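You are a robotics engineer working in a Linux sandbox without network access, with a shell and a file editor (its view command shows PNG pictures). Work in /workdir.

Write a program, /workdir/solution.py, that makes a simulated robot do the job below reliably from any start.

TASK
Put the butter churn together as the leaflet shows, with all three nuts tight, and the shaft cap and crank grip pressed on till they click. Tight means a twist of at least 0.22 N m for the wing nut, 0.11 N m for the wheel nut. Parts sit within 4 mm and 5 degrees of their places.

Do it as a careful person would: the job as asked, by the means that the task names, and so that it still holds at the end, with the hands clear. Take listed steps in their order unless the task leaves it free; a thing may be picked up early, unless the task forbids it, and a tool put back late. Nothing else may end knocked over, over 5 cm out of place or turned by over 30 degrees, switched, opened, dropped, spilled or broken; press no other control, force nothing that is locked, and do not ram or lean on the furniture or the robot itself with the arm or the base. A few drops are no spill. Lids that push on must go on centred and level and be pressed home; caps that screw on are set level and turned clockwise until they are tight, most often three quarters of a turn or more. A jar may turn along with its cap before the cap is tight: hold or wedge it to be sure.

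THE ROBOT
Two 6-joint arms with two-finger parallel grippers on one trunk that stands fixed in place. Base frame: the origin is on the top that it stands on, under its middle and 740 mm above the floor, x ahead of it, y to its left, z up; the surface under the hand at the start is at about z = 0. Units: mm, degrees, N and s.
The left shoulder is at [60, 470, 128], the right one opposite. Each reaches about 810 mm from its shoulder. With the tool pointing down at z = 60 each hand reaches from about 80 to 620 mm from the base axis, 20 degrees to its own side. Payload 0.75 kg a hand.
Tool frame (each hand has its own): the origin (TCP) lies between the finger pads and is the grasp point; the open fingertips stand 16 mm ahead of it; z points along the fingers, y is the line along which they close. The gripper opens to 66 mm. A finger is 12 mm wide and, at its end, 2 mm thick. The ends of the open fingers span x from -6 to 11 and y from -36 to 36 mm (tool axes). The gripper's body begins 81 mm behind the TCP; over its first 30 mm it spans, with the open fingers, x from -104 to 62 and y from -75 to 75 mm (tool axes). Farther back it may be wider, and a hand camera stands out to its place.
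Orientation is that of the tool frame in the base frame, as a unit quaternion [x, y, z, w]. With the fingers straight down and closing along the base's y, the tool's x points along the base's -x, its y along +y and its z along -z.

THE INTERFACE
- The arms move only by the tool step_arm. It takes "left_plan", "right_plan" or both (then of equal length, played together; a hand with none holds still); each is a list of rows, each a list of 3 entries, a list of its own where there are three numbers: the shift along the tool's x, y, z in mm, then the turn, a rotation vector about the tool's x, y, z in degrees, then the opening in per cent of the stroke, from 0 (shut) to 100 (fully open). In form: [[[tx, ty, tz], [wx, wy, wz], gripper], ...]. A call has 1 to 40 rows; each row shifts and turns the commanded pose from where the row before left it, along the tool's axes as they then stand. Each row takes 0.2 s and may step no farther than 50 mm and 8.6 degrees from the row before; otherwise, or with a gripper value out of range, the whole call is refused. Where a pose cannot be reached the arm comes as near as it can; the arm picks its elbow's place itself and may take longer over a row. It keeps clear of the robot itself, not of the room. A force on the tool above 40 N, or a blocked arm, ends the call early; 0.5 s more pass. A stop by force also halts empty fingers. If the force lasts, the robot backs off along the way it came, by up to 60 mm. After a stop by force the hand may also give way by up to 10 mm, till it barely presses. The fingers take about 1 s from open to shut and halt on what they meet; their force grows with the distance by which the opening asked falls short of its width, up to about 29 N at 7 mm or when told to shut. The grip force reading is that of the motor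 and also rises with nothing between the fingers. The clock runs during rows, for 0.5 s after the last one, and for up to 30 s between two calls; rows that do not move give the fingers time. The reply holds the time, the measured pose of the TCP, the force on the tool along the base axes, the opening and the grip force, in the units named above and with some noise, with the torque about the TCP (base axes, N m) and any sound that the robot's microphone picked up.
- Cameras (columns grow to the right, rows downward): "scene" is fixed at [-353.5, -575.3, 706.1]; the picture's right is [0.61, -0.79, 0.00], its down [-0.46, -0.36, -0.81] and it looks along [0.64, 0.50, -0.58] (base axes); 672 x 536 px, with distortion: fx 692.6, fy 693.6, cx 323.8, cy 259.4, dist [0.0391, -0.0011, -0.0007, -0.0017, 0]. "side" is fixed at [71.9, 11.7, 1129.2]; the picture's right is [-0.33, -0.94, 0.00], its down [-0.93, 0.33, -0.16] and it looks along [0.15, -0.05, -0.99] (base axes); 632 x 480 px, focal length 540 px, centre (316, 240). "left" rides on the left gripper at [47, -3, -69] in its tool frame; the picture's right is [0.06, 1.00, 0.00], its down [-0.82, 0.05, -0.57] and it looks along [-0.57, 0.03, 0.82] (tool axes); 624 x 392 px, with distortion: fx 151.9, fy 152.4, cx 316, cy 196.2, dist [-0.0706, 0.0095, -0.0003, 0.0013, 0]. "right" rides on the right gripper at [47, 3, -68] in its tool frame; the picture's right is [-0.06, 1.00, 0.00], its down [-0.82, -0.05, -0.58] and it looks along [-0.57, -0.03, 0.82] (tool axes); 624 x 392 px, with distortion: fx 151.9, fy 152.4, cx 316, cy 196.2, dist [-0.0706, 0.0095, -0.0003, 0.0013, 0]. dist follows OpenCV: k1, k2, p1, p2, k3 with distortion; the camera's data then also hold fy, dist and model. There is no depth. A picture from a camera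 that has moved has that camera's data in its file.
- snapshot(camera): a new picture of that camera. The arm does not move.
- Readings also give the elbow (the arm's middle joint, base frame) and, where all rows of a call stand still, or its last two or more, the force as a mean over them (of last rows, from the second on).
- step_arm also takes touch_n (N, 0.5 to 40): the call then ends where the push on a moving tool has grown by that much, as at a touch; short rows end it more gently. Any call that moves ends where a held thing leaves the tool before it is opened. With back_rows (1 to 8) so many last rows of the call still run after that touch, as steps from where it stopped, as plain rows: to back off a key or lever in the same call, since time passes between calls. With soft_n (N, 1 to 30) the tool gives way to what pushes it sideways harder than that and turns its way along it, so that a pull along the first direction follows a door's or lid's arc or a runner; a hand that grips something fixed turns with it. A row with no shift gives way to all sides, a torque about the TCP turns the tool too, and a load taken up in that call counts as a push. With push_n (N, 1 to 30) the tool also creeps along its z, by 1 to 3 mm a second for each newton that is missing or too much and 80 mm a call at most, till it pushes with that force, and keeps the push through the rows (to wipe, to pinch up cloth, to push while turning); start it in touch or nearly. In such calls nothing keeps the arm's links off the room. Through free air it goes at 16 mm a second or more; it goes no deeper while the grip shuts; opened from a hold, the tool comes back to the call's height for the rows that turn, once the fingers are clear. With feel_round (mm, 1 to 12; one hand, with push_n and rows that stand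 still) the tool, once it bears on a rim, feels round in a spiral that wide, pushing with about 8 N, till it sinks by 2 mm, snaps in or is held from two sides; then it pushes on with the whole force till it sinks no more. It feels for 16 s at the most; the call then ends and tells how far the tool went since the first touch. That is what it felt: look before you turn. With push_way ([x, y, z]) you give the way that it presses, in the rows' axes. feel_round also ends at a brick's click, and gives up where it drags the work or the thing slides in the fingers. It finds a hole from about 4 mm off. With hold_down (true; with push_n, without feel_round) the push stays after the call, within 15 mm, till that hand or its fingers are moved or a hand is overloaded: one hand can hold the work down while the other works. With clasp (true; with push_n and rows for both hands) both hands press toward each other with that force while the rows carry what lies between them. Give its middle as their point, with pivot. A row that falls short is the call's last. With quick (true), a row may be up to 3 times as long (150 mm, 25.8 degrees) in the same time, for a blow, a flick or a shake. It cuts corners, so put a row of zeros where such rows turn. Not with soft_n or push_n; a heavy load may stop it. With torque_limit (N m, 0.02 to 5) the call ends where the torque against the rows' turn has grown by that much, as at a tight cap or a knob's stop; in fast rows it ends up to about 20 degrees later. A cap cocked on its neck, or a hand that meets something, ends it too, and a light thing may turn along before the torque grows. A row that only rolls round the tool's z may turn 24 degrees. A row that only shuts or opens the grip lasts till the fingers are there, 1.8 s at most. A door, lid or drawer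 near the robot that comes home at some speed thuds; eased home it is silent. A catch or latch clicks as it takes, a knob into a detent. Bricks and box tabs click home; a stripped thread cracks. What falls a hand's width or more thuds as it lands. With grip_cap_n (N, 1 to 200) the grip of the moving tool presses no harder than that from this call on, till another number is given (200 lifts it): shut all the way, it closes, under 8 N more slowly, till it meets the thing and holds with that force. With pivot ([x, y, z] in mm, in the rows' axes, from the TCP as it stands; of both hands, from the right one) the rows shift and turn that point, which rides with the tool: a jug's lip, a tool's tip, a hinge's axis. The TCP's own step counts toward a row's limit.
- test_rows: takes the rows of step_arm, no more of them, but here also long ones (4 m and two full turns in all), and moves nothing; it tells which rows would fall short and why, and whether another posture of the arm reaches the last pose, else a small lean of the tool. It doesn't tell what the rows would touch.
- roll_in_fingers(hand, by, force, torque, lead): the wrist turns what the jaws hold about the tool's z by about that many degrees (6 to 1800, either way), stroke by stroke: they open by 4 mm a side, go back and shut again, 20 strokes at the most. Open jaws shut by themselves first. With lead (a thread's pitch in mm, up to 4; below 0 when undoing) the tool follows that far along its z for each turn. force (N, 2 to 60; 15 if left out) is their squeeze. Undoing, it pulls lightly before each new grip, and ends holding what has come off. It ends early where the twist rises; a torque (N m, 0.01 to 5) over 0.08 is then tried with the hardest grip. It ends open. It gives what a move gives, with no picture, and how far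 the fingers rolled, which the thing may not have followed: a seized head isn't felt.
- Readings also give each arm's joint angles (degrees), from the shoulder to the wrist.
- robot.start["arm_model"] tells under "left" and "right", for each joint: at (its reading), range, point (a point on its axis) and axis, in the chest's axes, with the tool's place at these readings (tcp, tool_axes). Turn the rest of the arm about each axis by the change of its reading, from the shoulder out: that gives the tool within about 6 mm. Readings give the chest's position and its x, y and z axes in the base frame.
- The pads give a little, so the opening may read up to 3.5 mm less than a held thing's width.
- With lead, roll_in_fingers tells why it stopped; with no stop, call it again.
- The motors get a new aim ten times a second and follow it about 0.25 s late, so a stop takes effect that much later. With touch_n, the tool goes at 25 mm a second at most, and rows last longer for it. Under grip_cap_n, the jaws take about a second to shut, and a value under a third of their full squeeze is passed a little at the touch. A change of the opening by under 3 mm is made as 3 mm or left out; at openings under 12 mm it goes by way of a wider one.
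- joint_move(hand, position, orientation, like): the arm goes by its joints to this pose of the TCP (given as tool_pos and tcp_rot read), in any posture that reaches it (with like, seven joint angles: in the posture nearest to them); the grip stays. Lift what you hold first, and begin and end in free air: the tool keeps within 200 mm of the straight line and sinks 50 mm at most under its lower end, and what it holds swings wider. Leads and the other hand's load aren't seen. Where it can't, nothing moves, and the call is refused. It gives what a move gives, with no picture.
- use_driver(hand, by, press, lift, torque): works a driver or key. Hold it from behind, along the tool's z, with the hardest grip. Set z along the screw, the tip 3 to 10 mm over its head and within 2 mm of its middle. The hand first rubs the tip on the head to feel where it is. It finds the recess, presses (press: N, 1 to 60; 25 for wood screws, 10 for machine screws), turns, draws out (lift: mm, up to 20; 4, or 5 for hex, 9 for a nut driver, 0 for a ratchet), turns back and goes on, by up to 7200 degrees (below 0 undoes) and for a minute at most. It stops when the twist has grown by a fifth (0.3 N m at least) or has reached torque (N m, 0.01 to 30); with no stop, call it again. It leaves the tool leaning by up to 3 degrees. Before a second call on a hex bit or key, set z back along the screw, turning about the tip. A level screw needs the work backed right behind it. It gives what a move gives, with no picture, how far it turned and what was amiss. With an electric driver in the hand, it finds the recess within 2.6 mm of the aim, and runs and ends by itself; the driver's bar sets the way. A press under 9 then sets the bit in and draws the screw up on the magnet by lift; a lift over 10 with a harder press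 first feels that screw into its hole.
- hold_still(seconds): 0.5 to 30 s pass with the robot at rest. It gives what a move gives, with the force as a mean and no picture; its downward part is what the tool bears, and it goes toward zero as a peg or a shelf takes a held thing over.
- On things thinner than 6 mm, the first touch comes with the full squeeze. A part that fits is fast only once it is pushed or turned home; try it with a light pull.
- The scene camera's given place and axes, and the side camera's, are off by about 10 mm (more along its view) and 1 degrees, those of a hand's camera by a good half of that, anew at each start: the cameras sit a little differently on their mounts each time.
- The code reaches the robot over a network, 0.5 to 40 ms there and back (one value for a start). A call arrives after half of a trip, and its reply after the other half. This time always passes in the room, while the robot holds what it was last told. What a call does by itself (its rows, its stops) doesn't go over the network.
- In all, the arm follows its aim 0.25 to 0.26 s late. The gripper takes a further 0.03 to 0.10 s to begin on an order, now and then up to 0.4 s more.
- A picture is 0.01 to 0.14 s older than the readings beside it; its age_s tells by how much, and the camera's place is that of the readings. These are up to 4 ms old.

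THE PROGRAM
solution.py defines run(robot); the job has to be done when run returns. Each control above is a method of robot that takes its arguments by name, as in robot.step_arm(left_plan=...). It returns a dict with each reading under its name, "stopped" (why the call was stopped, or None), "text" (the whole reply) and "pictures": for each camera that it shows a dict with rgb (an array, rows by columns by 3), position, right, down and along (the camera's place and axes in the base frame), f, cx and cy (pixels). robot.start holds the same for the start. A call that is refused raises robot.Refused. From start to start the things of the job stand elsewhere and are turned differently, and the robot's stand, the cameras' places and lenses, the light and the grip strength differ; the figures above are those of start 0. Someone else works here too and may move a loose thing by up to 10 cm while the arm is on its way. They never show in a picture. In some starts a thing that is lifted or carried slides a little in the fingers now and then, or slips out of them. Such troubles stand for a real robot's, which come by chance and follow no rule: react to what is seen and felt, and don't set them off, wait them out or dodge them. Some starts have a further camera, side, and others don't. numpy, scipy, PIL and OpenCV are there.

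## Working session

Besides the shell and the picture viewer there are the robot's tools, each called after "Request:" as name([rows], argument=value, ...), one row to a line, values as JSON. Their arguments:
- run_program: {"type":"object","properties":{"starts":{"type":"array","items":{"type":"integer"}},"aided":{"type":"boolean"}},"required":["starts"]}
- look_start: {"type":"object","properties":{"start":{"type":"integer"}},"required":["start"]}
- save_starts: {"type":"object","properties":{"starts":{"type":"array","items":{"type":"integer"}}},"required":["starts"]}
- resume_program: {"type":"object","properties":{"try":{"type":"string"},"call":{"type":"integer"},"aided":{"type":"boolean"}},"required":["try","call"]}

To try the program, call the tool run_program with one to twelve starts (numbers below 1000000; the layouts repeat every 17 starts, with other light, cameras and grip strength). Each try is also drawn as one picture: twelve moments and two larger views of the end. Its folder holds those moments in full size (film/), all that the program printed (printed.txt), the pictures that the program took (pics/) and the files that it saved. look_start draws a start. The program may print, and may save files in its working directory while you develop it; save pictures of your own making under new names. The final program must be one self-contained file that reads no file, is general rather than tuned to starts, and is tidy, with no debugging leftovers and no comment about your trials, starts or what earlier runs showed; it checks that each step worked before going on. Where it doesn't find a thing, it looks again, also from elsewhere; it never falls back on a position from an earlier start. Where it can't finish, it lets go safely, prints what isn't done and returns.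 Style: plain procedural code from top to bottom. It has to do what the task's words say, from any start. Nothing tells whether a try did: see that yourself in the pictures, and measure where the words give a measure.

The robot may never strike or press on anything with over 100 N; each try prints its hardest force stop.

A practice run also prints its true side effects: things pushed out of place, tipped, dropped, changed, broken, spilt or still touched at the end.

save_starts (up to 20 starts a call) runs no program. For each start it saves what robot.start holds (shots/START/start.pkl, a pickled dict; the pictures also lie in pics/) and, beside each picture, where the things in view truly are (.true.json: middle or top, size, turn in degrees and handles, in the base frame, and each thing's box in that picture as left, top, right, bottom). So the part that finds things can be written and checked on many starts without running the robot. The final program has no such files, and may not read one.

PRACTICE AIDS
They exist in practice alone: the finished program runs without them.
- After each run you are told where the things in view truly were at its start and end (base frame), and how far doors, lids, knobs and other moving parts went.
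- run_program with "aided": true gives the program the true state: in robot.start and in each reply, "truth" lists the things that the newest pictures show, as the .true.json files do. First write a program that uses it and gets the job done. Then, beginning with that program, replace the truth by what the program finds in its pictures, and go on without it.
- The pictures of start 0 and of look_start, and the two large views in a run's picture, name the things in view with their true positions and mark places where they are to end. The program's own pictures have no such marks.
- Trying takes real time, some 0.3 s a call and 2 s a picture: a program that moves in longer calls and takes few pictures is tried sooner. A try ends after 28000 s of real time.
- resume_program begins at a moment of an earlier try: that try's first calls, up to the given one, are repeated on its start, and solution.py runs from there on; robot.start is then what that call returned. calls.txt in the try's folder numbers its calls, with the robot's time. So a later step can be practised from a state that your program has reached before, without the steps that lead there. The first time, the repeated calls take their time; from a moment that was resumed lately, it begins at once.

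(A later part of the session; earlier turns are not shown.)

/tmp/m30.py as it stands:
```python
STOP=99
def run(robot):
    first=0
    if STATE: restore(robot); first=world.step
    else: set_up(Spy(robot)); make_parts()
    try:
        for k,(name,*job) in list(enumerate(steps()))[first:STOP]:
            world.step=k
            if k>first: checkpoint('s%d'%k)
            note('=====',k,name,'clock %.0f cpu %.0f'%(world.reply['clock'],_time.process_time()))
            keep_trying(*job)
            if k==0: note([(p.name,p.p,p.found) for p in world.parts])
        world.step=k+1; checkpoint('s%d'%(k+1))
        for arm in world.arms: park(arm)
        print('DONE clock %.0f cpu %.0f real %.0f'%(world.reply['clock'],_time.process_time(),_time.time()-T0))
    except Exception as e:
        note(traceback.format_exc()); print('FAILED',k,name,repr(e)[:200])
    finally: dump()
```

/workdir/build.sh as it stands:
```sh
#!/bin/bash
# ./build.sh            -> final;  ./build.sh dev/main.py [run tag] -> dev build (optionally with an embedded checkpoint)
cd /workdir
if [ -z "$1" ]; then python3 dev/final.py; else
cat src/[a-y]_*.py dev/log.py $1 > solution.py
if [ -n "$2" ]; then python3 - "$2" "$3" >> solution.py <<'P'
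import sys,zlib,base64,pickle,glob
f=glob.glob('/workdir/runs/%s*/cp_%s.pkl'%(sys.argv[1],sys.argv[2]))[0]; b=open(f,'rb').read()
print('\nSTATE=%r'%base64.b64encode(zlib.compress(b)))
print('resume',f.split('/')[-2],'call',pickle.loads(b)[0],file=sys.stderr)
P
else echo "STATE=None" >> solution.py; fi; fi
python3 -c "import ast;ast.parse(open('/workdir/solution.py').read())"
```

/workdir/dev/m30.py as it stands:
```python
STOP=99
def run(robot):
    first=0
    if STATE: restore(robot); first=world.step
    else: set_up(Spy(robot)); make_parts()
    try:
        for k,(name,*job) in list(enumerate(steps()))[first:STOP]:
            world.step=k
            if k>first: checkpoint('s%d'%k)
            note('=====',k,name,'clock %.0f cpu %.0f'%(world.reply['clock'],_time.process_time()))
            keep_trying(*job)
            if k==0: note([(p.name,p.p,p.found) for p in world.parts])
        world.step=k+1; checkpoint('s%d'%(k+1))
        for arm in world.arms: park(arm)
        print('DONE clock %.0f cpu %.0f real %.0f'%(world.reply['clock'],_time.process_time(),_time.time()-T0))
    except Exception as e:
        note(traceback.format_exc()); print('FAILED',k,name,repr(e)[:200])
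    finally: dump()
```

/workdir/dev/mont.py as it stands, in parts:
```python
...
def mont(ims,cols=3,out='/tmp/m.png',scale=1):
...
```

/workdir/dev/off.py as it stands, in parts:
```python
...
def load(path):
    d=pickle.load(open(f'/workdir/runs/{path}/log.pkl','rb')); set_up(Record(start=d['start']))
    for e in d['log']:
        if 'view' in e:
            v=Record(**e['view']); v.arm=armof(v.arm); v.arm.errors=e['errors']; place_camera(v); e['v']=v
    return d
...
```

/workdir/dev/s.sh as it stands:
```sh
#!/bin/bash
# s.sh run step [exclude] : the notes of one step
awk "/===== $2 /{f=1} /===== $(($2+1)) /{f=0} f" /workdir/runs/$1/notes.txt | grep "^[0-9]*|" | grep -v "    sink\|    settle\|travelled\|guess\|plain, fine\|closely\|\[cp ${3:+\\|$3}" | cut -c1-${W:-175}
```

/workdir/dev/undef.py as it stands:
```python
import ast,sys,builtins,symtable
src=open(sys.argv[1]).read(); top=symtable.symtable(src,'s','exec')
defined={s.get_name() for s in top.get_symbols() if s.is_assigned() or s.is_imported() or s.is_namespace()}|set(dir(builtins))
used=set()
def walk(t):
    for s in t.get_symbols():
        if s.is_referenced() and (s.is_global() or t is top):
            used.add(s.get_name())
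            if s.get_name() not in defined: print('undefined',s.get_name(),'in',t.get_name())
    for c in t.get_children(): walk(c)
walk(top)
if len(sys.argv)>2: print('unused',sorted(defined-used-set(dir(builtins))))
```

```bash
cd /workdir; cp solution.py old/final_055.py; ./build.sh dev/m30.py; python3 dev/undef.py solution.py | cut -c1-200
```

```text
(no output)
```

Request:
run_program(starts=[145,150,143,142,151], aided=true)

```text
start 145: the program ran to its end; ended at 3123 s after 1717 calls; force stops 0; side effects: none; picture: runs/056_start145/film.png
truly, at the start (base frame, mm): churn base middle [330.0, 13.0, 74.0], turned -93.0 degrees; churn jar middle [329.0, 239.0, 56.0], turned -6.0 degrees; churn shaft middle [450.0, 180.0, 83.0], turned -90.0 degrees; churn paddle middle [545.0, 288.0, 15.0], turned -66.0 degrees; churn paddle middle [499.0, 448.0, 15.0], turned 19.0 degrees; seal ring middle [338.0, 422.0, 7.0], turned 133.0 degrees; churn lid middle [302.0, -211.0, 28.0], turned -90.0 degrees; small pinion middle [418.0, -346.0, 8.0], turned 45.0 degrees; spacer bush middle [430.0, -228.0, 6.0], turned 157.0 degrees; crank wheel middle [609.0, -457.0, 14.0], turned 40.0 degrees; cork stopper middle [221.0, 174.0, 13.0], turned 16.0 degrees; wing nut middle [448.0, -28.0, 8.0], turned 122.0 degrees; wing nut middle [511.0, -425.0, 8.0], turned 8.0 degrees; shaft cap middle [200.0, 292.0, 8.0], turned -69.0 degrees; wheel nut middle [594.0, -308.0, 11.0], turned -77.0 degrees; crank grip middle [130.0, -68.0, 10.0], turned 177.0 degrees
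truly, at the end (base frame, mm): churn base middle [295.0, 100.0, 74.0], turned -72.0 degrees; churn jar middle [294.0, 98.0, 66.0], turned -36.0 degrees; churn paddle middle [294.0, 99.0, 62.0], turned -103.0 degrees; churn paddle middle [295.0, 99.0, 92.0], turned -13.0 degrees; seal ring middle [294.0, 98.0, 118.0], turned 89.0 degrees; churn lid middle [298.0, 101.0, 152.0], turned -72.0 degrees; small pinion middle [295.0, 99.0, 159.0], turned 164.0 degrees; spacer bush middle [343.0, 116.0, 145.0], turned -83.0 degrees; crank wheel middle [344.0, 116.0, 165.0], turned 124.0 degrees; cork stopper middle [264.0, 89.0, 140.0], turned 92.0 degrees; wing nut middle [317.0, 32.0, 149.0], turned 94.0 degrees; wing nut middle [272.0, 168.0, 149.0], turned -162.0 degrees; shaft cap middle [295.0, 100.0, 175.0], turned -83.0 degrees; wheel nut middle [344.0, 116.0, 183.0], turned 10.0 degrees; crank grip middle [327.0, 140.0, 188.0], turned 21.0 degrees; poaching cup middle [390.0, 835.0, 24.0], turned -10.0 degrees
Trying again: the wing nut has slid in the fingers
Trying again: the wing nut has slid in the fingers
Trying again: the wing nut has slid in the fingers
Trying again: the wing nut has slipped out of the fingers
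DONE clock 3123 cpu 226 real 1908

start 150: the program ran to its end; ended at 965 s after 502 calls; force stops 0; side effects: none; picture: runs/056_start150/film.png
truly, at the start (base frame, mm): churn base middle [388.0, -123.0, 74.0], turned 77.0 degrees; churn jar middle [184.0, 31.0, 56.0], turned 101.0 degrees; churn shaft middle [450.0, 180.0, 83.0], turned -90.0 degrees; churn paddle middle [451.0, 314.0, 15.0], turned -127.0 degrees; churn paddle middle [406.0, 477.0, 15.0], turned -60.0 degrees; seal ring middle [289.0, 324.0, 7.0], turned -88.0 degrees; churn lid middle [170.0, -141.0, 28.0], turned 87.0 degrees; small pinion middle [404.0, -283.0, 8.0], turned -175.0 degrees; spacer bush middle [551.0, -458.0, 6.0], turned 71.0 degrees; crank wheel middle [267.0, -316.0, 14.0], turned 139.0 degrees; cork stopper middle [523.0, -143.0, 13.0], turned -77.0 degrees; wing nut middle [603.0, -294.0, 8.0], turned 164.0 degrees; wing nut middle [521.0, -238.0, 8.0], turned -126.0 degrees; shaft cap middle [376.0, 160.0, 8.0], turned -24.0 degrees; wheel nut middle [378.0, -363.0, 11.0], turned -147.0 degrees; crank grip middle [238.0, 145.0, 10.0], turned 58.0 degrees
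truly, at the end (base frame, mm): churn base middle [287.0, 97.0, 74.0], turned 114.0 degrees; churn jar middle [286.0, 96.0, 66.0], turned 112.0 degrees; churn shaft middle [292.0, 95.0, 79.0], turned -111.0 degrees; churn paddle middle [451.0, 314.0, 15.0], turned -127.0 degrees; churn paddle middle [406.0, 477.0, 15.0], turned -60.0 degrees; seal ring middle [289.0, 324.0, 7.0], turned -88.0 degrees; churn lid middle [170.0, -141.0, 28.0], turned 87.0 degrees; small pinion middle [404.0, -283.0, 8.0], turned -175.0 degrees; spacer bush middle [551.0, -458.0, 6.0], turned 71.0 degrees; crank wheel middle [267.0, -316.0, 14.0], turned 139.0 degrees; cork stopper middle [523.0, -143.0, 13.0], turned -77.0 degrees; wing nut middle [603.0, -294.0, 8.0], turned 164.0 degrees; wing nut middle [521.0, -238.0, 8.0], turned -126.0 degrees; shaft cap middle [379.0, 262.0, 8.0], turned 97.0 degrees; wheel nut middle [378.0, -363.0, 11.0], turned -147.0 degrees; crank grip middle [299.0, 461.0, 24.0], turned -51.0 degrees
Trying again: the shaft does not sit in its place
Trying again: the shaft is not in its holder
FAILED 3 the shaft Missing('the shaft is not in its holder')

start 143: the program ran to its end; ended at 3033 s after 1709 calls; force stops 0; side effects: none; picture: runs/056_start143/film.png
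truly, at the start (base frame, mm): churn base middle [425.0, 88.0, 74.0], turned 85.0 degrees; churn jar middle [230.0, 272.0, 56.0], turned 76.0 degrees; churn shaft middle [450.0, 230.0, 83.0], turned -90.0 degrees; churn paddle middle [541.0, 270.0, 15.0], turned -12.0 degrees; churn paddle middle [484.0, 417.0, 15.0], turned 143.0 degrees; seal ring middle [312.0, 461.0, 7.0], turned -87.0 degrees; churn lid middle [353.0, -148.0, 28.0], turned -86.0 degrees; small pinion middle [241.0, -258.0, 8.0], turned -143.0 degrees; spacer bush middle [395.0, -311.0, 6.0], turned 108.0 degrees; crank wheel middle [288.0, -359.0, 14.0], turned -169.0 degrees; cork stopper middle [285.0, 22.0, 13.0], turned -16.0 degrees; wing nut middle [502.0, -81.0, 8.0], turned -168.0 degrees; wing nut middle [463.0, -203.0, 8.0], turned 175.0 degrees; shaft cap middle [306.0, 100.0, 8.0], turned -34.0 degrees; wheel nut middle [542.0, -311.0, 11.0], turned 43.0 degrees; crank grip middle [152.0, -25.0, 10.0], turned -67.0 degrees
truly, at the end (base frame, mm): churn base middle [330.0, 128.0, 74.0], turned 111.0 degrees; churn jar middle [329.0, 128.0, 66.0], turned 61.0 degrees; churn shaft middle [329.0, 128.0, 96.0], turned -113.0 degrees; churn paddle middle [329.0, 128.0, 62.0], turned -114.0 degrees; churn paddle middle [329.0, 128.0, 92.0], turned 66.0 degrees; seal ring middle [329.0, 127.0, 118.0], turned -132.0 degrees; churn lid middle [332.0, 129.0, 152.0], turned -69.0 degrees; small pinion middle [328.0, 129.0, 159.0], turned -12.0 degrees; crank wheel middle [376.0, 147.0, 165.0], turned -43.0 degrees; cork stopper middle [298.0, 116.0, 140.0], turned 61.0 degrees; wing nut middle [356.0, 61.0, 149.0], turned -84.0 degrees; wing nut middle [304.0, 195.0, 149.0], turned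 25.0 degrees; shaft cap middle [328.0, 129.0, 175.0], turned -18.0 degrees; wheel nut middle [377.0, 147.0, 183.0], turned 79.0 degrees; crank grip middle [397.0, 127.0, 188.0], turned 50.0 degrees
Trying again: the fingers do not get round the wing nut
Trying again: the grip is not where it was
DONE clock 3033 cpu 176 real 1853

start 142: the program ran to its end; ended at 3172 s after 1668 calls; force stops 1, the hardest at 40 N; side effects: none; picture: runs/056_start142/film.png
truly, at the start (base frame, mm): churn base middle [280.0, 46.0, 74.0], turned -102.0 degrees; churn jar middle [217.0, 312.0, 56.0], turned -160.0 degrees; churn shaft middle [400.0, 230.0, 83.0], turned -90.0 degrees; churn paddle middle [524.0, 362.0, 15.0], turned 2.0 degrees; churn paddle middle [378.0, 546.0, 15.0], turned -142.0 degrees; seal ring middle [231.0, 497.0, 7.0], turned -160.0 degrees; churn lid middle [304.0, -165.0, 28.0], turned -90.0 degrees; small pinion middle [157.0, -138.0, 8.0], turned -92.0 degrees; spacer bush middle [421.0, -328.0, 6.0], turned -63.0 degrees; crank wheel middle [94.0, -300.0, 14.0], turned 32.0 degrees; cork stopper middle [143.0, 186.0, 13.0], turned 117.0 degrees; wing nut middle [97.0, 69.0, 8.0], turned -164.0 degrees; wing nut middle [340.0, -335.0, 8.0], turned 39.0 degrees; shaft cap middle [444.0, 123.0, 8.0], turned 149.0 degrees; wheel nut middle [547.0, -219.0, 11.0], turned 82.0 degrees; crank grip middle [425.0, -1.0, 10.0], turned -159.0 degrees
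truly, at the end (base frame, mm): churn base middle [305.0, 100.0, 74.0], turned -71.0 degrees; churn jar middle [305.0, 99.0, 66.0], turned -177.0 degrees; churn shaft middle [304.0, 99.0, 96.0], turned -120.0 degrees; churn paddle middle [304.0, 99.0, 62.0], turned -31.0 degrees; churn paddle middle [305.0, 99.0, 92.0], turned 150.0 degrees; seal ring middle [304.0, 99.0, 118.0], turned 67.0 degrees; churn lid middle [307.0, 101.0, 152.0], turned -71.0 degrees; small pinion middle [304.0, 99.0, 159.0], turned -39.0 degrees; crank wheel middle [352.0, 116.0, 164.0], turned 123.0 degrees; cork stopper middle [273.0, 89.0, 140.0], turned -153.0 degrees; wing nut middle [329.0, 32.0, 149.0], turned 100.0 degrees; wing nut middle [281.0, 168.0, 149.0], turned -160.0 degrees; shaft cap middle [304.0, 99.0, 175.0], turned 105.0 degrees; wheel nut middle [352.0, 117.0, 183.0], turned -93.0 degrees; crank grip middle [336.0, 141.0, 188.0], turned 19.0 degrees
Trying again: the left arm does not get to where it is sent
Trying again: the jar does not go on
Trying again: the paddle is not where it was
Trying again: the pinion is not where it was
DONE clock 3172 cpu 225 real 1901

start 151: the program ran to its end; ended at 2669 s after 1449 calls; force stops 0; side effects: none; picture: runs/056_start151/film.png
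truly, at the start (base frame, mm): churn base middle [221.0, 96.0, 74.0], turned -166.0 degrees; churn jar middle [137.0, 269.0, 56.0], turned -97.0 degrees; churn shaft middle [400.0, 230.0, 83.0], turned -90.0 degrees; churn paddle middle [544.0, 347.0, 15.0], turned -6.0 degrees; churn paddle middle [445.0, 492.0, 15.0], turned 159.0 degrees; seal ring middle [283.0, 311.0, 7.0], turned -161.0 degrees; churn lid middle [331.0, -163.0, 28.0], turned -3.0 degrees; small pinion middle [376.0, -54.0, 8.0], turned -73.0 degrees; spacer bush middle [444.0, -55.0, 6.0], turned 55.0 degrees; crank wheel middle [363.0, -345.0, 14.0], turned -15.0 degrees; cork stopper middle [444.0, 107.0, 13.0], turned -171.0 degrees; wing nut middle [539.0, -238.0, 8.0], turned -147.0 degrees; wing nut middle [390.0, 15.0, 8.0], turned -23.0 degrees; shaft cap middle [431.0, 295.0, 8.0], turned 100.0 degrees; wheel nut middle [500.0, -388.0, 11.0], turned -70.0 degrees; crank grip middle [138.0, -236.0, 10.0], turned 47.0 degrees
truly, at the end (base frame, mm): churn base middle [220.0, 100.0, 74.0], turned -166.0 degrees; churn jar middle [220.0, 100.0, 66.0], turned -82.0 degrees; churn shaft middle [220.0, 101.0, 96.0], turned -133.0 degrees; churn paddle middle [221.0, 101.0, 92.0], turned 137.0 degrees; churn paddle middle [220.0, 101.0, 62.0], turned 47.0 degrees; seal ring middle [219.0, 100.0, 118.0], turned 139.0 degrees; churn lid middle [222.0, 97.0, 152.0], turned -166.0 degrees; small pinion middle [221.0, 101.0, 159.0], turned -54.0 degrees; spacer bush middle [233.0, 51.0, 145.0], turned 87.0 degrees; crank wheel middle [233.0, 51.0, 164.0], turned 25.0 degrees; cork stopper middle [213.0, 133.0, 140.0], turned 158.0 degrees; wing nut middle [150.0, 83.0, 149.0], turned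 59.0 degrees; wing nut middle [290.0, 117.0, 149.0], turned -172.0 degrees; shaft cap middle [221.0, 101.0, 175.0], turned 70.0 degrees; wheel nut middle [233.0, 51.0, 183.0], turned -164.0 degrees; crank grip middle [259.0, 63.0, 188.0], turned 111.0 degrees
Trying again: the paddle is not where it was
Trying again: the wing nut has slid in the fingers
Trying again: the grip has slid in the fingers
DONE clock 2669 cpu 153 real 1613
```

```bash
cd /workdir; W=200 dev/s.sh 056_start150 2; W=200 dev/s.sh 056_start150 3; echo; W=200 dev/s.sh 056_start142 2; ls runs/055_start150/pics | wc -l; ls runs/055_start145/pics | wc -l
```

```text
358|118 ===== 2 the jar clock 699 cpu 63
362|120 churn base 2 [ 0.58 -0.1   0.  ] -0.03 0.63
366|122 examine jar 2 [ 80.5  222.94   0.  ] [0. 0. 1.] -20.0 0.37 <at(80,225) z0.0 y77.0 t0>
370|123 hover jar left 0 0.44
377|124 at grasp [-0.34 -0.64 -0.5 ] 0.43
378|124 shut 3.1 3
379|125 hold jar [-0.45  0.04  0.02] [-0.02 -0.19  0.16] 0.49
381|126 in place jar 0.21 124 <rel(203,137) z25.0 y76.0 t1>
381|126 hold jar [-1.22 -0.95  1.21] [ 0.41 -0.55  0.25] 0.48
385|127 in place jar 0.74 111 <rel(1,2) z21.0 y112.0 t1>
391|127 gauge [-0.58 -0.27  0.  ] miss [-0.99  0.27 -0.36] <rel(1,2) z21.0 y112.0 t1>
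394|127 entered [-0.4 -1.1 -6. ] [ 0.2 -1.3  1.3]
398|127 down [-0.08 -2.34 -1.05] [0.7 1.5 3.3]
406|129 churn base 2 [-0.29  0.06  0.  ] 0.47 0.47
406|129 seated? jar home [-0.33 -1.19  0.71] 0.48 high [-0.32 -1.13  1.15] 0.47 tilt 0.3 <rel(-1,1) z10.0 y112.0 t0>
406|129 ===== 3 the shaft clock 777 cpu 66
410|131 examine shaft 2 [450.83 177.15   4.  ] 0.50 <at(450,180) z4.0 y-90.0 t0>
413|132 hover shaft left 0 0.54
428|133 at grasp [ 1.12 -0.37  1.09] 0.57
429|133 shut 6.6 7
430|134 hold shaft [-0.49 -0.19 -0.03] [ 0.34 -0.12  0.45] 0.54
432|135 in place shaft 0.11 130 <rel(10,-183) z29.0 y-91.0 t1>
432|135   near, far 78.32 97.11 0.48 0.55 0.54
432|135   near, far 78.32 99.51 0.48 0.54 0.54
432|135   near, far 78.32 110.75 0.48 0.56 0.54
432|135 hold shaft [-11.4    1.27  30.37] [-0.86 -4.25 13.15] 0.56
437|136 in place shaft 0.41 73 <rel(10,-21) z78.0 y-108.0 t4>
437|136   near, far 69.43 35.02 0.37 0.52 0.54
437|136   near, far 69.43 38.97 0.37 0.54 0.54
437|136   near, far 69.43 65.51 0.37 0.35 0.54
437|136   near, far 69.43 17.45 0.37 0.35 0.54
437|136 hold shaft [-0.24  0.69 -0.04] [-0.29 -0.05 -0.31] 0.37
452|136 sounded 29.94 -27.94 [ 2.6 -2.1 10.6]
455|137 hold shaft [-38.32  12.74 -40.58] [ -1.68 -22.44 -17.06] 0.6
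459|138 in place shaft 0.54 13 <rel(23,4) z55.0 y-71.0 t23>
462|138 gauge [0.93 0.52 0.  ] miss [-0.37  0.12  1.02] <rel(23,4) z55.0 y-71.0 t23>
467|138 entered [  1.09  -0.71 -15.5 ] [ 0.3 -0.6  2.2]
470|138 down [ 0.74 -0.49 -2.61] [-0.2 -0.8  2.2]
480|141 churn base 3 [ 0.08 -0.21  0.  ] -0.14 0.43
480|141 seated? shaft home [ 0.74  0.81 -0.23] 0.07 high [-0.99  0.57  3.29] 0.06 tilt 0.7 <rel(-4,-4) z11.0 y-111.0 t41>
480|141 TROUBLE the shaft does not sit in its place
486|144 churn base 3 [0.33 0.11 0.  ] -0.18 0.44
491|146 examine shaft 2 [449.71 178.47   4.  ] -0.02 <rel(-4,-4) z11.0 y-111.0 t41>
491|146 TROUBLE the shaft is not in its holder
498|149 churn base 3 [-0.71 -0.01  0.  ] 0.34 0.43
502|151 examine shaft 2 [449.47 178.26   4.  ] 0.02 <rel(-4,-4) z11.0 y-111.0 t41>
502|151 TROUBLE the shaft is not in its holder
502|151 Traceback (most recent call last):

143|52 ===== 2 the jar clock 279 cpu 40
147|54 churn base 2 [0.67 0.46 0.  ] -0.12 0.64
152|56 examine jar 2 [212.05 315.89   0.  ] [0. 0. 1.] 0.0 0.34 <at(217,312) z0.0 y-160.0 t0>
155|57 hover jar left 0 0.46
162|58 at grasp [ 0.13 -0.94  0.4 ] 0.44
163|58 shut 3.8 3
164|59 hold jar [0.03 2.09 0.47] [-0.28 -0.06  0.16] 0.46
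166|60 in place jar 0.66 84 <rel(-243,-76) z26.0 y-161.0 t1>
167|60 STOPPED left stopped in row 40 (left hand): the force on the tool passed its limit at 40 N (the readings are from after the stop); the commanded pose is now the measured one [316.02  73.22 206.
167|60 ASTRAY [-0.72 -2.63 -9.98 -0.54  8.63 -0.14] [-55.64  22.52 -13.79  -3.5   78.84  19.73] clock: 320.8 left_tool_pos: [314.0, 62.8, 212.0] left_tcp_rot: [0.614, 0.786, -0.051, 0.042] left_contac
171|60 TROUBLE the left arm does not get to where it is sent
173|61 in place jar 0.03 84 <rel(1,-16) z147.0 y152.0 t17>
173|61   near, far 5.86 114.2 0.03 0.48 0.46
173|61 hold jar [31.25  3.13 18.95] [-1.3  16.    3.49] 0.48
173|61 put back jar [260. 300.   0.]
175|62 in place jar 0.33 110 <rel(-202,25) z28.0 y-163.0 t1>
175|62 hold jar [1.26 0.4  0.35] [-0.14  0.38  0.27] 0.43
182|62 set down [-0.14  0.57 -0.88] [-1.   3.   9.1]
186|63 rests [259.92 300.8    0.  ] 0.44 <at(265,296) z0.0 y-163.0 t0>
190|65 churn base 2 [24.05 22.4   0.  ] 14.08 0.35
194|67 examine jar 2 [259.74 299.74   0.  ] [0. 0. 1.] 0.0 0.40 <at(265,296) z0.0 y-163.0 t0>
197|68 hover jar left 0 0.48
206|69 at grasp [-0.96 -0.91  0.02] 0.43
207|69 shut 3.0 3
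208|70 hold jar [ 0.16  0.04 -0.26] [ 0.17 -0.    0.15] 0.41
210|71 in place jar 0.81 82 <rel(-203,24) z25.0 y-163.0 t1>
215|72 in place jar 0.34 82 <rel(7,-5) z24.0 y-177.0 t0>
215|72 hold jar [-1.45  0.57  1.15] [ 0.18 -0.46 -0.61] 0.49
216|72 gauge [0.74 1.09 0.  ] miss [-0.49  0.15  0.36] <rel(7,-5) z24.0 y-177.0 t0>
219|72 entered [ 3.54 -1.16 -0.28] [ 2.3  0.8 10.1]
223|73 in place jar 0.27 108 <rel(6,-7) z25.0 y-179.0 t0>
223|73 hold jar [-0.98 -0.79  0.31] [ 0.79 -0.12 -0.63] 0.51
227|73 gauge [0.21 0.54 0.  ] miss [-0.12 -0.24  1.11] <rel(6,-7) z25.0 y-179.0 t0>
231|73 entered [ 3.55 -2.03 -1.1 ] [3.5 0.2 8.5]
235|74 in place jar 0.93 111 <rel(4,-7) z25.0 y-179.0 t1>
241|74 gauge [0.4  1.27 0.  ] miss [ 0.21 -0.24  0.84] <rel(4,-7) z25.0 y-179.0 t1>
245|74 entered [ 5.05 -0.42 -1.86] [ 3.5 -0.1 10.9]
249|75 in place jar 0.66 111 <rel(4,-6) z25.0 y-179.0 t1>
255|75 gauge [0.41 1.01 0.  ] miss [ 0.15 -0.9   0.42] <rel(4,-6) z25.0 y-179.0 t1>
259|75 entered [ 3.12 -1.1  -2.98] [ 3.5 -1.8  9.9]
263|76 in place jar 0.31 111 <rel(4,-6) z24.0 y-179.0 t1>
263|76 hold jar [-1.03 -0.33  0.12] [ 0.17 -0.64  0.03] 0.5
265|76 gauge [0.8  1.09 0.  ] miss [ 0.05 -0.1   0.24] <rel(4,-6) z24.0 y-179.0 t1>
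268|76 entered [ 4.19  4.49 -6.88] [2.4 1.1 2.5]
272|77 in place jar 0.84 101 <rel(5,-7) z24.0 y-179.0 t1>
274|77 gauge [0.56 1.16 0.  ] miss [0.04 0.04 0.38] <rel(5,-7) z24.0 y-179.0 t1>
278|77 entered [ 2.1  -2.79 -1.54] [ 2.3  0.  11.3]
280|77 TROUBLE the jar does not go on
282|78 in place jar 0.63 101 <rel(4,-3) z185.0 y-179.0 t2>
282|78 put back jar [260. 320.   0.]
285|79 in place jar 0.55 101 <rel(-221,33) z29.0 y-143.0 t1>
289|79 set down [-1.69  0.52 -0.93] [0.4 0.9 4.1]
293|80 rests [257.34 322.99   0.  ] 0.48 <at(262,318) z0.0 y-143.0 t0>
297|82 churn base 2 [4.18 7.7  0.  ] 8.96 0.70
301|84 examine jar 2 [256.63 322.25   0.  ] [0. 0. 1.] 20.0 0.41 <at(262,318) z0.0 y-143.0 t0>
304|85 hover jar left 0 0.47
312|86 at grasp [ 0.18 -0.5   0.17] 0.43
313|86 shut 3.0 3
314|87 hold jar [ 0.43  0.69 -0.13] [ 0.01 -0.03  0.5 ] 0.45
316|88 in place jar 0.88 90 <rel(-226,27) z24.0 y-143.0 t1>
320|89 in place jar 0.29 90 <rel(-0,2) z21.0 y-178.0 t0>
320|89 hold jar [-1.18  1.02  1.13] [-0.27 -0.35 -0.55] 0.52
326|89 gauge [0.47 0.57 0.  ] miss [ 0.36 -0.37  0.89] <rel(-0,2) z21.0 y-178.0 t0>
328|89 entered [-0.21  0.23 -5.46] [ 0.5 -0.4 -0.6]
333|89 down [ 1.39 -2.1  -0.86] [0.1 0.6 7.5]
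341|91 churn base 2 [0.55 0.31 0.  ] -0.74 0.54
341|91 seated? jar home [ 0.64 -1.54  0.11] 0.49 high [ 0.67 -1.48  0.75] 0.48 tilt 0.2 <rel(1,1) z10.0 y-178.0 t0>
676
588
```

```bash
cd /workdir; cat src/l_base.py; awk '{print $1,$2,$4,$5}' runs/055_start150/calls.txt | grep -n snapshot | awk '{printf "%d:%s/%s ", NR, $1, $2}' | fold -w 200; cat dev/mont.py
```

```text
# ---------------------------------------------------------------- making room, and drawing the base within reach

WORK_REACH = 465, 500, 515  # how far from a shoulder the hand can stand upright over the shaft, the axle and a stud
TRAIL = 110  # the base swings in behind the stud that it is drawn by, like a trailer of this length


def overreach(p, axes, arm):
    """By how much a base with this pose stands too far from an arm."""
    axle = p + AXLE * np.sign(axes[0, 1]) * axes[:, 1]
    stud = p + STUD * np.sign(axes[:, 0] @ (p - arm.shoulder)) * axes[:, 0]
    return (norm((np.array([p, axle, stud]) - arm.shoulder)[:, :2]) - WORK_REACH).max()


def drawn(p, axes, arm, length):
    """The poses (place, axes, stud) through which the base goes while its nearer stud is drawn toward a shoulder."""
    side = np.sign(axes[:, 0] @ (arm.shoulder - p))
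    stud, poses = p + side * STUD * axes[:, 0], []
    way = polar(1, bearing(arm.shoulder - stud))
    for _ in range(int(length / 10)):
        axes = rot_z(10 / TRAIL * np.cross(side * axes[:, 0], way)[2] / DEG) @ axes
        stud = stud + 10 * way
        poses.append((stud - side * STUD * axes[:, 0], axes, stud))
    return poses


def in_the_way(base, poses):
    """The things that the base, or the hand on its stud, would come too near on this way, and by how much."""
    others = [(part, footprint(part)) for part in world.parts if part.found and part is not base and part.name != "shaft"]
    fixed = np.vstack([TRUNK[TRUNK[:, 2] < 150], world.leaflet_balls[world.leaflet_balls[:, 2] < 60]])
    others.append((None, fixed * [1, 1, 0, 1]))
    near = []
    for part, balls in others:
        gaps = np.array([(box_gap((balls[:, :3] - p) @ axes, (-95, -65, -99), (95, 65, 99)) - balls[:, 3]).min()
                         for p, axes, _ in [(base.p, base.axes, None)] + poses])
        lack = (np.minimum(gaps[0] - 1, 10 + 0.5 * np.arange(len(gaps))) - gaps).max()
        if part and part.name == "holder":
            lack = max([lack] + [60 - norm(stud - part.p) for _, _, stud in poses])
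        if lack > 0:
            near.append((part, lack))
    return near


def shaft_pitch(p):
    """How far the hand that takes the shaft must lean to bring it over this place."""
    arm = nearest_arm(named("shaft").p)
    out = bearing(p - arm.shoulder)
    return next((pitch for pitch in range(0, 45, 5) if within_reach(arm, at_height(p, 280), facing(out, pitch), 594)), 200)


def plan_drawing(base):
    """The arm that is to work on the churn, the next pull (arm, length), the base's way, and the parts in that way."""
    plans = []
    for worker, helper in (world.arms, world.arms[::-1]):
        for first in (0, 30, 60, 90, 120):
            poses = drawn(base.p, base.axes, helper, first)
            p, axes = poses[-1][:2] if poses else (base.p, base.axes)
            if first or overreach(p, axes, worker) > 10:
                onward = drawn(p, axes, worker, 400)
                poses += onward[:1 + sum(overreach(*pose[:2], worker) > 0 for pose in onward)]
            near = in_the_way(base, poses)
            cost = sum(1 + 0.5 * lack if part is None or part.name == "holder" else 1 + 0.5 * (part.name == "jar")
                       for part, lack in near)
            cost += len(poses) / 15 + 0.7 * (first > 0) + shaft_pitch(poses[-1][0] if poses else p) / 14
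            cost -= 0.5 * (worker is world.worker)
            plans.append((cost, len(plans), worker, (helper, first) if first else (worker, 10 * len(poses)), poses,
                          [part for part, _ in near if part and part.name != "holder"]))
    note('plans', [(plan[2].name, round(plan[0], 1), plan[3][1], len(plan[4]), [part.name for part in plan[5]]) for plan in sorted(plans)[:4]])
    return min(plans)[2:]


def pull_base(arm, base, length):
    """Draws the base toward the arm's shoulder by its nearer stud."""
    stud = min((base.p + base.axes @ [side * STUD, 0, 85] for side in (1, -1)), key=lambda p: norm(p - arm.shoulder))
    out, balls = bearing(stud - arm.shoulder), things(but=base)
    poses = [(strain_of_pose(arm, stud - PAD * axes[:, 0], axes, 100, 30, balls, 5), pitch, turn, axes)
             for pitch in range(0, 45, 10) for turn in range(-90, 91, 30) for axes in [facing(out + turn, pitch)]]
    poses = [(cost + 0.5 * pitch + 0.1 * abs(turn), turn, pitch, axes) for cost, pitch, turn, axes in poses if cost is not None]
    if not poses:
        raise Trouble("the base cannot be taken hold of")
    axes = min(poses)[3]
    grip = stud - PAD * axes[:, 0]
    make_way(arm)
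    set_fingers(arm, 30)
    travel(arm, grip + 100 * UP, axes)
    if refit(base, [look(arm)], 2) < 0.25:
        raise Trouble("the base is not where it was")
    settle(arm, grip + 90 * UP, axes, 1.5, tries=2)
    move_to(arm, grip)
    set_fingers(arm, 0)
    start, poses = arm.p, drawn(base.p, base.axes, arm, length + 40)
    for _ in range(length // 15 + 4 if arm.opening > 2 else 0):
        left = length - norm((arm.p - start)[:2])
        if left < 5 or shift(arm, polar(-min(left, 25), out) + (start[2] - arm.p[2]) * UP, step=5):
            break
        note('pull', arm.p - start, arm.force)
    relax(arm)
    set_fingers(arm, 30)
    base.p, base.axes, _ = poses[np.clip(int(norm((arm.p - start)[:2]) / 10 - 0.5), 0, len(poses) - 1)]
    move_to(arm, arm.p + 95 * UP)
    views = look_round(arm, base.p + 30 * UP, 260, (60, 72), (0,))
    base.found = refit(base, views, 9) > 0.3
    note('pulled', base.found, base.p, seen('base'))


def place_base():
    """Draws the base to where one arm can work on it from above, clearing its way first."""
    base = named("base")
    for _ in range(16):
        examine(base)
        world.worker, (arm, length), poses, blocking = plan_drawing(base)
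        if not poses:
            return
        way = [np.r_[p + axes @ [x, 0, 0], 85] for p, axes, _ in poses for x in (-45, 45)]
        way = [np.array(way + [np.r_[poses[-1][0], 135]])]
        while blocking:
            cleared = next((part for part in blocking if clear_away(part, way)), None)
            if cleared is None:
                break
            blocking = [part for part in blocking if part is not cleared]
        pull_base(arm, base, length if length < 110 else 80)
    raise Trouble("the base cannot be brought within reach")


def clear_round_churn():
    """Moves away the parts that no hand could get at once the churn stands."""
    base = named("base")
    stand_ins = [Record(**{**vars(named(name)), "p": base.p + z * UP, "axes": rot_z(lid_yaw()), "found": True})
                 for name, z in (("jar", 10), ("lid", 125))]
    stand_ins.append(Record(**{**vars(named("wheel")), "p": stand_ins[1].p + stand_ins[1].axes @ [0, AXLE, 26]}))
    for part in sorted(world.parts, key=lambda part: -norm(part.p - base.p)):
        if part.name in GRIPS and part.name not in ("jar", "shaft") and norm(part.p - base.p) < 220:
            others = [other for other in world.parts if other.name in ("base", "holder") or other is part]
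            everything, world.parts = world.parts, others + stand_ins
            cramped = not can_be_taken(part)
            world.parts = everything
            if cramped:
                note('cramped', part.name)
                clear_away(part, [np.array([np.r_[base.p, 140]])])
1:8:8/15.3 2:10:10/16.3 3:12:12/18.3 4:14:14/19.3 5:17:17/25.3 6:19:19/26.3 7:21:21/28.5 8:23:23/29.6 9:26:26/34.8 10:28:28/37.6 11:30:30/41.6 12:32:32/46.6 13:34:34/50.4 14:36:36/55.5 15:38:38/59.9 1
6:40:40/62.5 17:43:43/67.9 18:45:45/73.3 19:47:47/76.1 20:49:49/82.4 21:51:51/85.6 22:53:53/87.8 23:55:55/90.0 24:58:58/98.6 25:60:60/101.6 26:62:62/105.7 27:64:64/110.7 28:66:66/114.5 29:68:68/119.5 
30:70:70/124.0 31:72:72/126.6 32:75:75/132.0 33:77:77/137.4 34:79:79/140.4 35:81:81/146.6 36:83:83/149.8 37:85:85/152.1 38:87:87/154.3 39:90:90/194.7 40:92:92/201.5 41:94:94/206.1 42:99:99/222.2 43:10
1:101/229.0 44:103:103/233.7 45:108:108/250.4 46:110:110/253.5 47:112:112/257.5 48:114:114/262.5 49:116:116/266.3 50:118:118/271.4 51:120:120/275.8 52:122:122/278.4 53:124:124/283.0 54:126:126/288.5 5
5:128:128/291.3 56:131:131/298.3 57:133:133/301.5 58:135:135/303.3 59:137:137/305.5 60:140:140/315.1 61:142:142/318.1 62:144:144/322.4 63:146:146/327.4 64:148:148/331.2 65:150:150/336.3 66:152:152/340
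.7 67:154:154/343.3 68:156:156/348.0 69:158:158/353.4 70:160:160/356.2 71:163:163/363.2 72:165:165/366.4 73:167:167/368.3 74:169:169/370.5 75:172:172/380.9 76:174:174/384.0 77:176:176/387.8 78:178:178
/392.8 79:180:180/396.6 80:182:182/401.7 81:184:184/406.1 82:186:186/408.7 83:188:188/413.3 84:191:191/419.5 85:193:193/422.3 86:195:195/428.6 87:197:197/431.8 88:199:199/438.2 89:201:201/441.4 90:203
:203/443.7 91:206:206/451.6 92:208:208/454.4 93:210:210/458.7 94:212:212/463.7 95:214:214/467.5 96:216:216/472.5 97:218:218/476.8 98:220:220/479.4 99:222:222/484.0 100:225:225/490.2 101:227:227/493.0 
102:229:229/499.0 103:231:231/502.4 104:233:233/507.1 105:235:235/510.3 106:237:237/512.5 107:243:243/533.4 108:245:245/534.4 109:247:247/536.6 110:249:249/537.6 111:252:252/543.6 112:254:254/544.6 11
3:256:256/546.8 114:258:258/547.8 115:261:261/553.0 116:263:263/556.0 117:266:266/560.8 118:268:268/565.8 119:270:270/569.6 120:272:272/574.6 121:274:274/578.9 122:276:276/581.5 123:278:278/586.2 124:
280:280/591.6 125:282:282/594.4 126:284:284/600.7 127:286:286/603.9 128:288:288/606.7 129:291:291/609.7 130:294:294/618.3 131:296:296/621.1 132:299:299/625.9 133:301:301/630.9 134:303:303/634.7 135:30
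5:305/639.8 136:307:307/644.2 137:309:309/646.8 138:311:311/651.4 139:313:313/656.9 140:315:315/659.7 141:317:317/665.9 142:319:319/669.2 143:321:321/671.4 144:324:324/674.4 145:327:327/714.4 146:329:
329/719.3 147:332:332/725.4 148:334:334/727.2 149:337:337/732.0 150:344:344/741.0 151:346:346/742.5 152:348:348/744.7 153:350:350/747.9 154:358:358/757.2 155:360:360/760.5 156:362:362/762.1 157:365:36
5/768.1 158:378:378/780.8 159:380:380/782.2 160:382:382/784.5 161:386:386/795.4 162:394:394/806.1 163:397:397/816.5 164:399:399/819.5 165:402:402/826.4 166:409:409/838.4 167:411:411/839.8 168:413:413/
842.0 169:415:415/847.9 170:425:425/858.9 171:429:429/865.1 172:441:441/884.1 173:444:444/892.6 174:446:446/897.2 175:450:450/905.6 176:463:463/926.7 177:466:466/934.9 178:468:468/942.5 179:473:473/95
6.2 180:487:487/978.1 181:489:489/980.1 182:491:491/982.1 183:494:494/985.5 184:504:504/1001.1 185:506:506/1002.9 186:508:508/1004.9 187:510:510/1007.5 188:512:512/1009.5 189:514:514/1012.0 190:516:51
6/1014.6 191:519:519/1018.8 192:526:526/1027.4 193:528:528/1028.7 194:530:530/1031.0 195:535:535/1041.7 196:537:537/1043.7 197:539:539/1046.7 198:541:541/1050.2 199:543:543/1056.4 200:545:545/1059.6 2
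01:547:547/1061.4 202:550:550/1070.6 203:553:553/1078.8 204:555:555/1081.8 205:557:557/1085.9 206:559:559/1090.9 207:561:561/1094.7 208:564:564/1100.6 209:566:566/1104.8 210:568:568/1107.5 211:570:570
/1112.1 212:572:572/1117.5 213:574:574/1120.3 214:576:576/1126.6 215:578:578/1129.6 216:580:580/1131.4 217:582:582/1133.7 218:585:585/1143.2 219:587:587/1146.1 220:589:589/1150.3 221:591:591/1155.3 22
2:593:593/1159.1 223:595:595/1164.4 224:597:597/1168.8 225:599:599/1171.4 226:601:601/1176.0 227:604:604/1182.2 228:606:606/1185.0 229:608:608/1191.3 230:610:610/1194.5 231:612:612/1196.3 232:614:614/
1198.5 233:617:617/1207.7 234:619:619/1210.5 235:621:621/1214.5 236:624:624/1220.3 237:626:626/1223.9 238:628:628/1228.9 239:630:630/1233.2 240:632:632/1235.8 241:634:634/1240.4 242:636:636/1245.8 243
:638:638/1248.7 244:640:640/1254.9 245:642:642/1258.1 246:644:644/1262.8 247:646:646/1266.0 248:649:649/1269.0 249:652:652/1276.9 250:654:654/1279.8 251:656:656/1284.0 252:658:658/1289.0 253:660:660/1
292.8 254:662:662/1297.8 255:665:665/1303.0 256:667:667/1305.6 257:669:669/1310.2 258:671:671/1315.7 259:673:673/1318.5 260:675:675/1324.7 261:677:677/1328.0 262:679:679/1332.6 263:681:681/1335.8 264:
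683:683/1338.0 265:686:686/1348.7 266:688:688/1350.7 267:690:690/1352.7 268:692:692/1356.1 269:694:694/1362.4 270:696:696/1365.6 271:698:698/1367.4 272:701:701/1376.6 273:705:705/1385.5 274:707:707/13
88.6 275:709:709/1392.6 276:712:712/1398.4 277:714:714/1402.0 278:716:716/1407.0 279:718:718/1411.3 280:720:720/1413.9 281:722:722/1418.5 282:724:724/1423.9 283:726:726/1426.8 284:728:728/1433.0 285:7
30:730/1436.2 286:732:732/1438.0 287:734:734/1440.2 288:738:738/1450.6 289:740:740/1453.4 290:742:742/1457.6 291:744:744/1462.6 292:746:746/1466.5 293:748:748/1471.5 294:750:750/1475.9 295:752:752/147
8.5 296:754:754/1483.1 297:756:756/1488.6 298:758:758/1491.4 299:761:761/1498.4 300:763:763/1501.6 301:765:765/1503.4 302:767:767/1505.6 303:770:770/1514.9 304:772:772/1517.7 305:774:774/1521.8 306:77
6:776/1526.8 307:778:778/1530.6 308:780:780/1535.6 309:782:782/1540.1 310:784:784/1542.7 311:786:786/1547.3 312:788:788/1552.7 313:790:790/1555.6 314:793:793/1562.5 315:795:795/1565.8 316:797:797/1570
.5 317:799:799/1573.7 318:801:801/1575.9 319:804:804/1583.9 320:806:806/1586.8 321:808:808/1591.0 322:810:810/1596.0 323:812:812/1599.8 324:814:814/1604.8 325:816:816/1609.0 326:818:818/1611.7 327:820
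:820/1616.3 328:823:823/1622.5 329:825:825/1625.1 330:827:827/1631.3 331:829:829/1634.6 332:831:831/1641.8 333:833:833/1645.0 334:835:835/1647.2 import sys,cv2,numpy as np
def mont(ims,cols=3,out='/tmp/m.png',scale=1):
    ims=[cv2.resize(i,None,fx=scale,fy=scale,interpolation=cv2.INTER_CUBIC if scale>1 else cv2.INTER_AREA) if scale!=1 else i for i in ims]
    h=max(i.shape[0] for i in ims); w=max(i.shape[1] for i in ims)
    W=np.zeros((h*((len(ims)+cols-1)//cols),w*min(cols,len(ims)),3),np.uint8)
    for k,i in enumerate(ims):
        if i.ndim==2: i=np.dstack([i]*3)
        W[h*(k//cols):h*(k//cols)+i.shape[0],w*(k%cols):w*(k%cols)+i.shape[1]]=i
    cv2.imwrite(out,W[...,::-1])
```

```bash
cd /workdir; sed -n 484,512p runs/055_start150/calls.txt | tr '\n' ';'; ls runs/055_start150/pics | sed -n 360,380p | tr '\n' ' '; python3 - <<'E'
import sys,glob,cv2
sys.path.insert(0,'dev')
from mont import mont
P=sorted(glob.glob('runs/055_start150/pics/*.png'),key=lambda n:int(n.split('/')[-1].split('_')[0]))
print(len(P),P[:6])
P=P[-334:]
ims=[]
for k in range(179,191):
    im=cv2.imread(P[k-1])[...,::-1].copy(); cv2.putText(im,str(k),(5,20),0,.7,(255,255,0),2); ims.append(im)
mont(ims,3,'/tmp/m.png',0.75)
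E
```

```text
484 975.8 s step_arm;485 977.4 s step_arm;486 978.1 s joint_move;487 978.1 s snapshot;488 980.1 s step_arm;489 980.1 s snapshot;490 982.1 s step_arm;491 982.1 s snapshot;492 983.9 s step_arm;493 985.5 s step_arm;494 985.5 s snapshot;495 988.4 s step_arm;496 990.3 s step_arm;497 991.7 s step_arm;498 993.4 s step_arm;499 995.2 s step_arm;500 996.3 s step_arm;501 997.5 s step_arm;502 999.7 s step_arm;503 1001.1 s step_arm;504 1001.1 s snapshot;505 1002.9 s step_arm;506 1002.9 s snapshot;507 1004.9 s step_arm;508 1004.9 s snapshot;509 1007.5 s step_arm;510 1007.5 s snapshot;511 1009.5 s step_arm;512 1009.5 s snapshot;512_left.png 515_right.json 515_right.png 517_right.json 517_right.png 522_left.json 522_left.png 537_left.json 537_left.png 539_left.json 539_left.png 541_left.json 541_left.png 544_left.json 544_left.png 554_left.json 554_left.png 556_left.json 556_left.png 558_left.json 558_left.png 338 ['runs/055_start150/pics/000_scene.png', 'runs/055_start150/pics/000_left.png', 'runs/055_start150/pics/000_right.png', 'runs/055_start150/pics/000_side.png', 'runs/055_start150/pics/010_left.png', 'runs/055_start150/pics/012_left.png']
```

View /tmp/m.png

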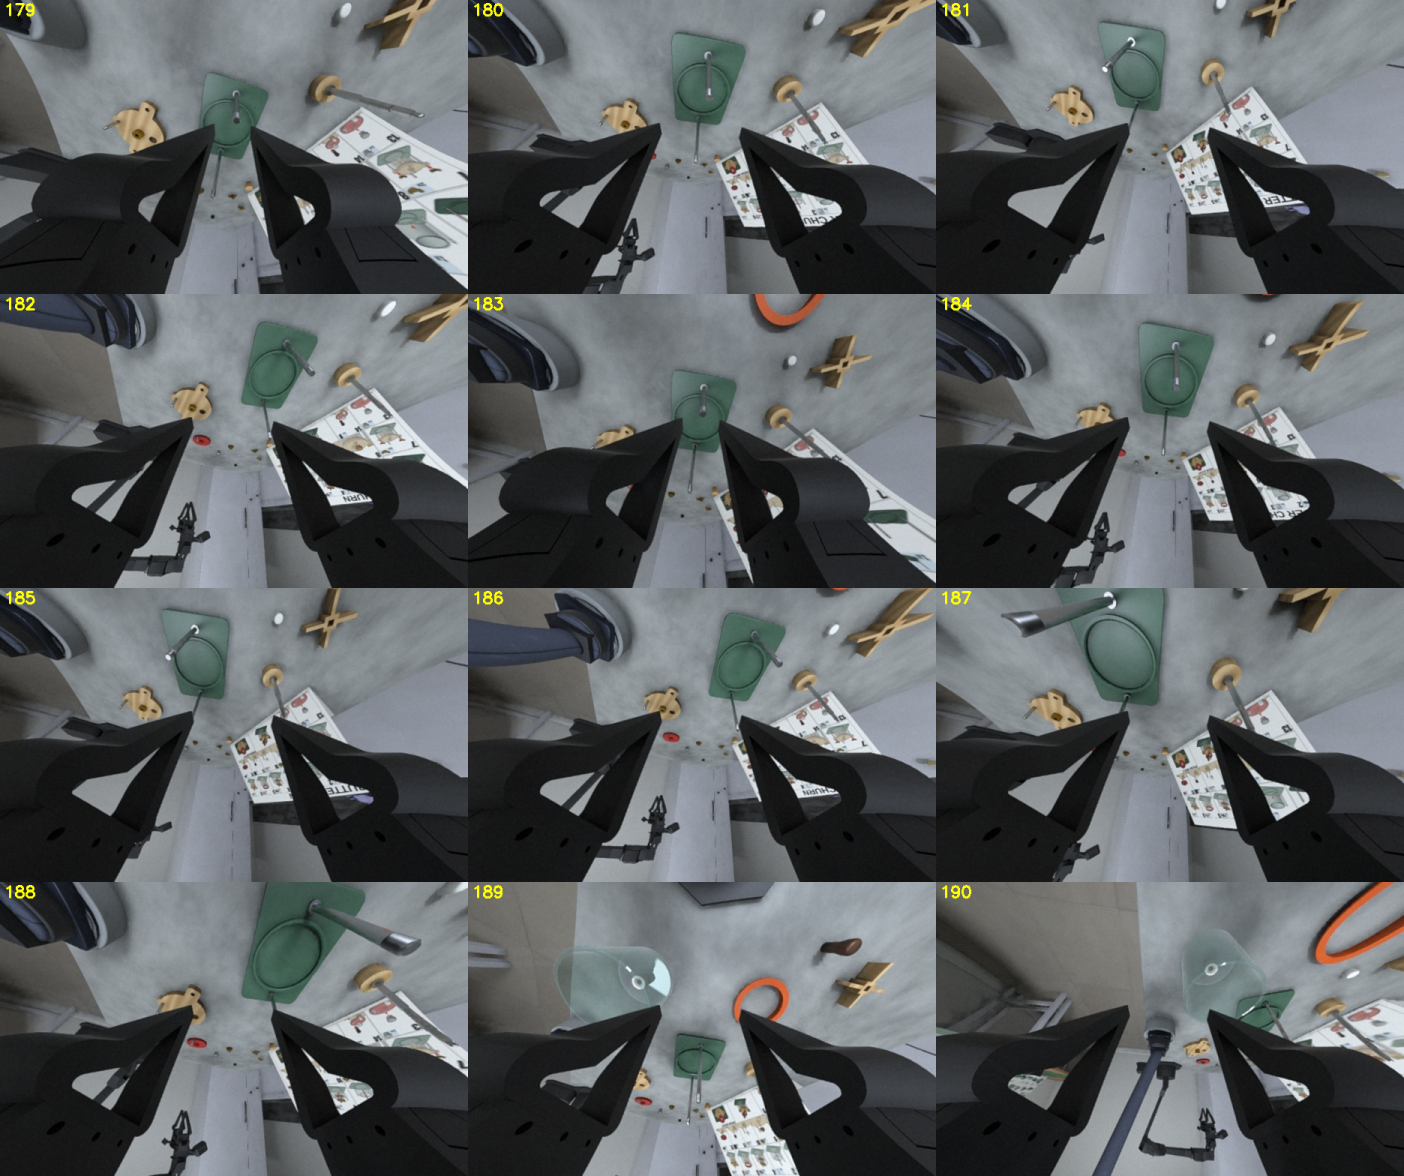

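```bash
cd /workdir; sed -n 516,537p runs/055_start150/calls.txt | tr '\n' ';'; cat > dev/pv.py <<'E'
import sys,glob,cv2,json
sys.path.insert(0,'/workdir/dev')
from mont import mont
run=sys.argv[1]; a,b=int(sys.argv[2]),int(sys.argv[3]); sc=float(sys.argv[4]) if len(sys.argv)>4 else 0.75; st=int(sys.argv[5]) if len(sys.argv)>5 else 1
P=sorted(glob.glob('/workdir/runs/%s/pics/*.png'%run),key=lambda n:int(n.split('/')[-1].split('_')[0]))
n=sum('snapshot' in l for l in open('/workdir/runs/%s/calls.txt'%run)); P=P[-n:]
ims=[]
for k in range(a,b+1,st):
    im=cv2.imread(P[k-1])[...,::-1].copy(); cv2.putText(im,str(k),(5,20),0,.7,(255,255,0),2); ims.append(im)
    j=json.load(open(P[k-1][:-3]+'json')); print(k,P[k-1].split('/')[-1],[round(x) for x in j['position']])
mont(ims,3,'/tmp/m.png',sc)
E
python3 dev/pv.py 055_start150 191 196
```

```text
516 1014.6 s snapshot;517 1017.0 s step_arm;518 1018.8 s step_arm;519 1018.8 s snapshot;520 1021.1 s step_arm;521 1022.4 s step_arm;522 1023.8 s step_arm;523 1025.1 s step_arm;524 1026.4 s step_arm;525 1027.4 s step_arm;526 1027.4 s snapshot;527 1028.7 s step_arm;528 1028.7 s snapshot;529 1030.9 s step_arm;530 1031.0 s snapshot;531 1036.0 s step_arm;532 1037.9 s step_arm;533 1040.9 s step_arm;534 1041.7 s joint_move;535 1041.7 s snapshot;536 1043.7 s step_arm;537 1043.7 s snapshot;191 569_left.png [34, 272, 222]
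192 577_left.png [33, 272, 166]
193 579_left.png [33, 272, 166]
194 581_left.png [33, 273, 192]
195 586_left.png [347, 200, 222]
196 588_left.png [178, 150, 216]
```

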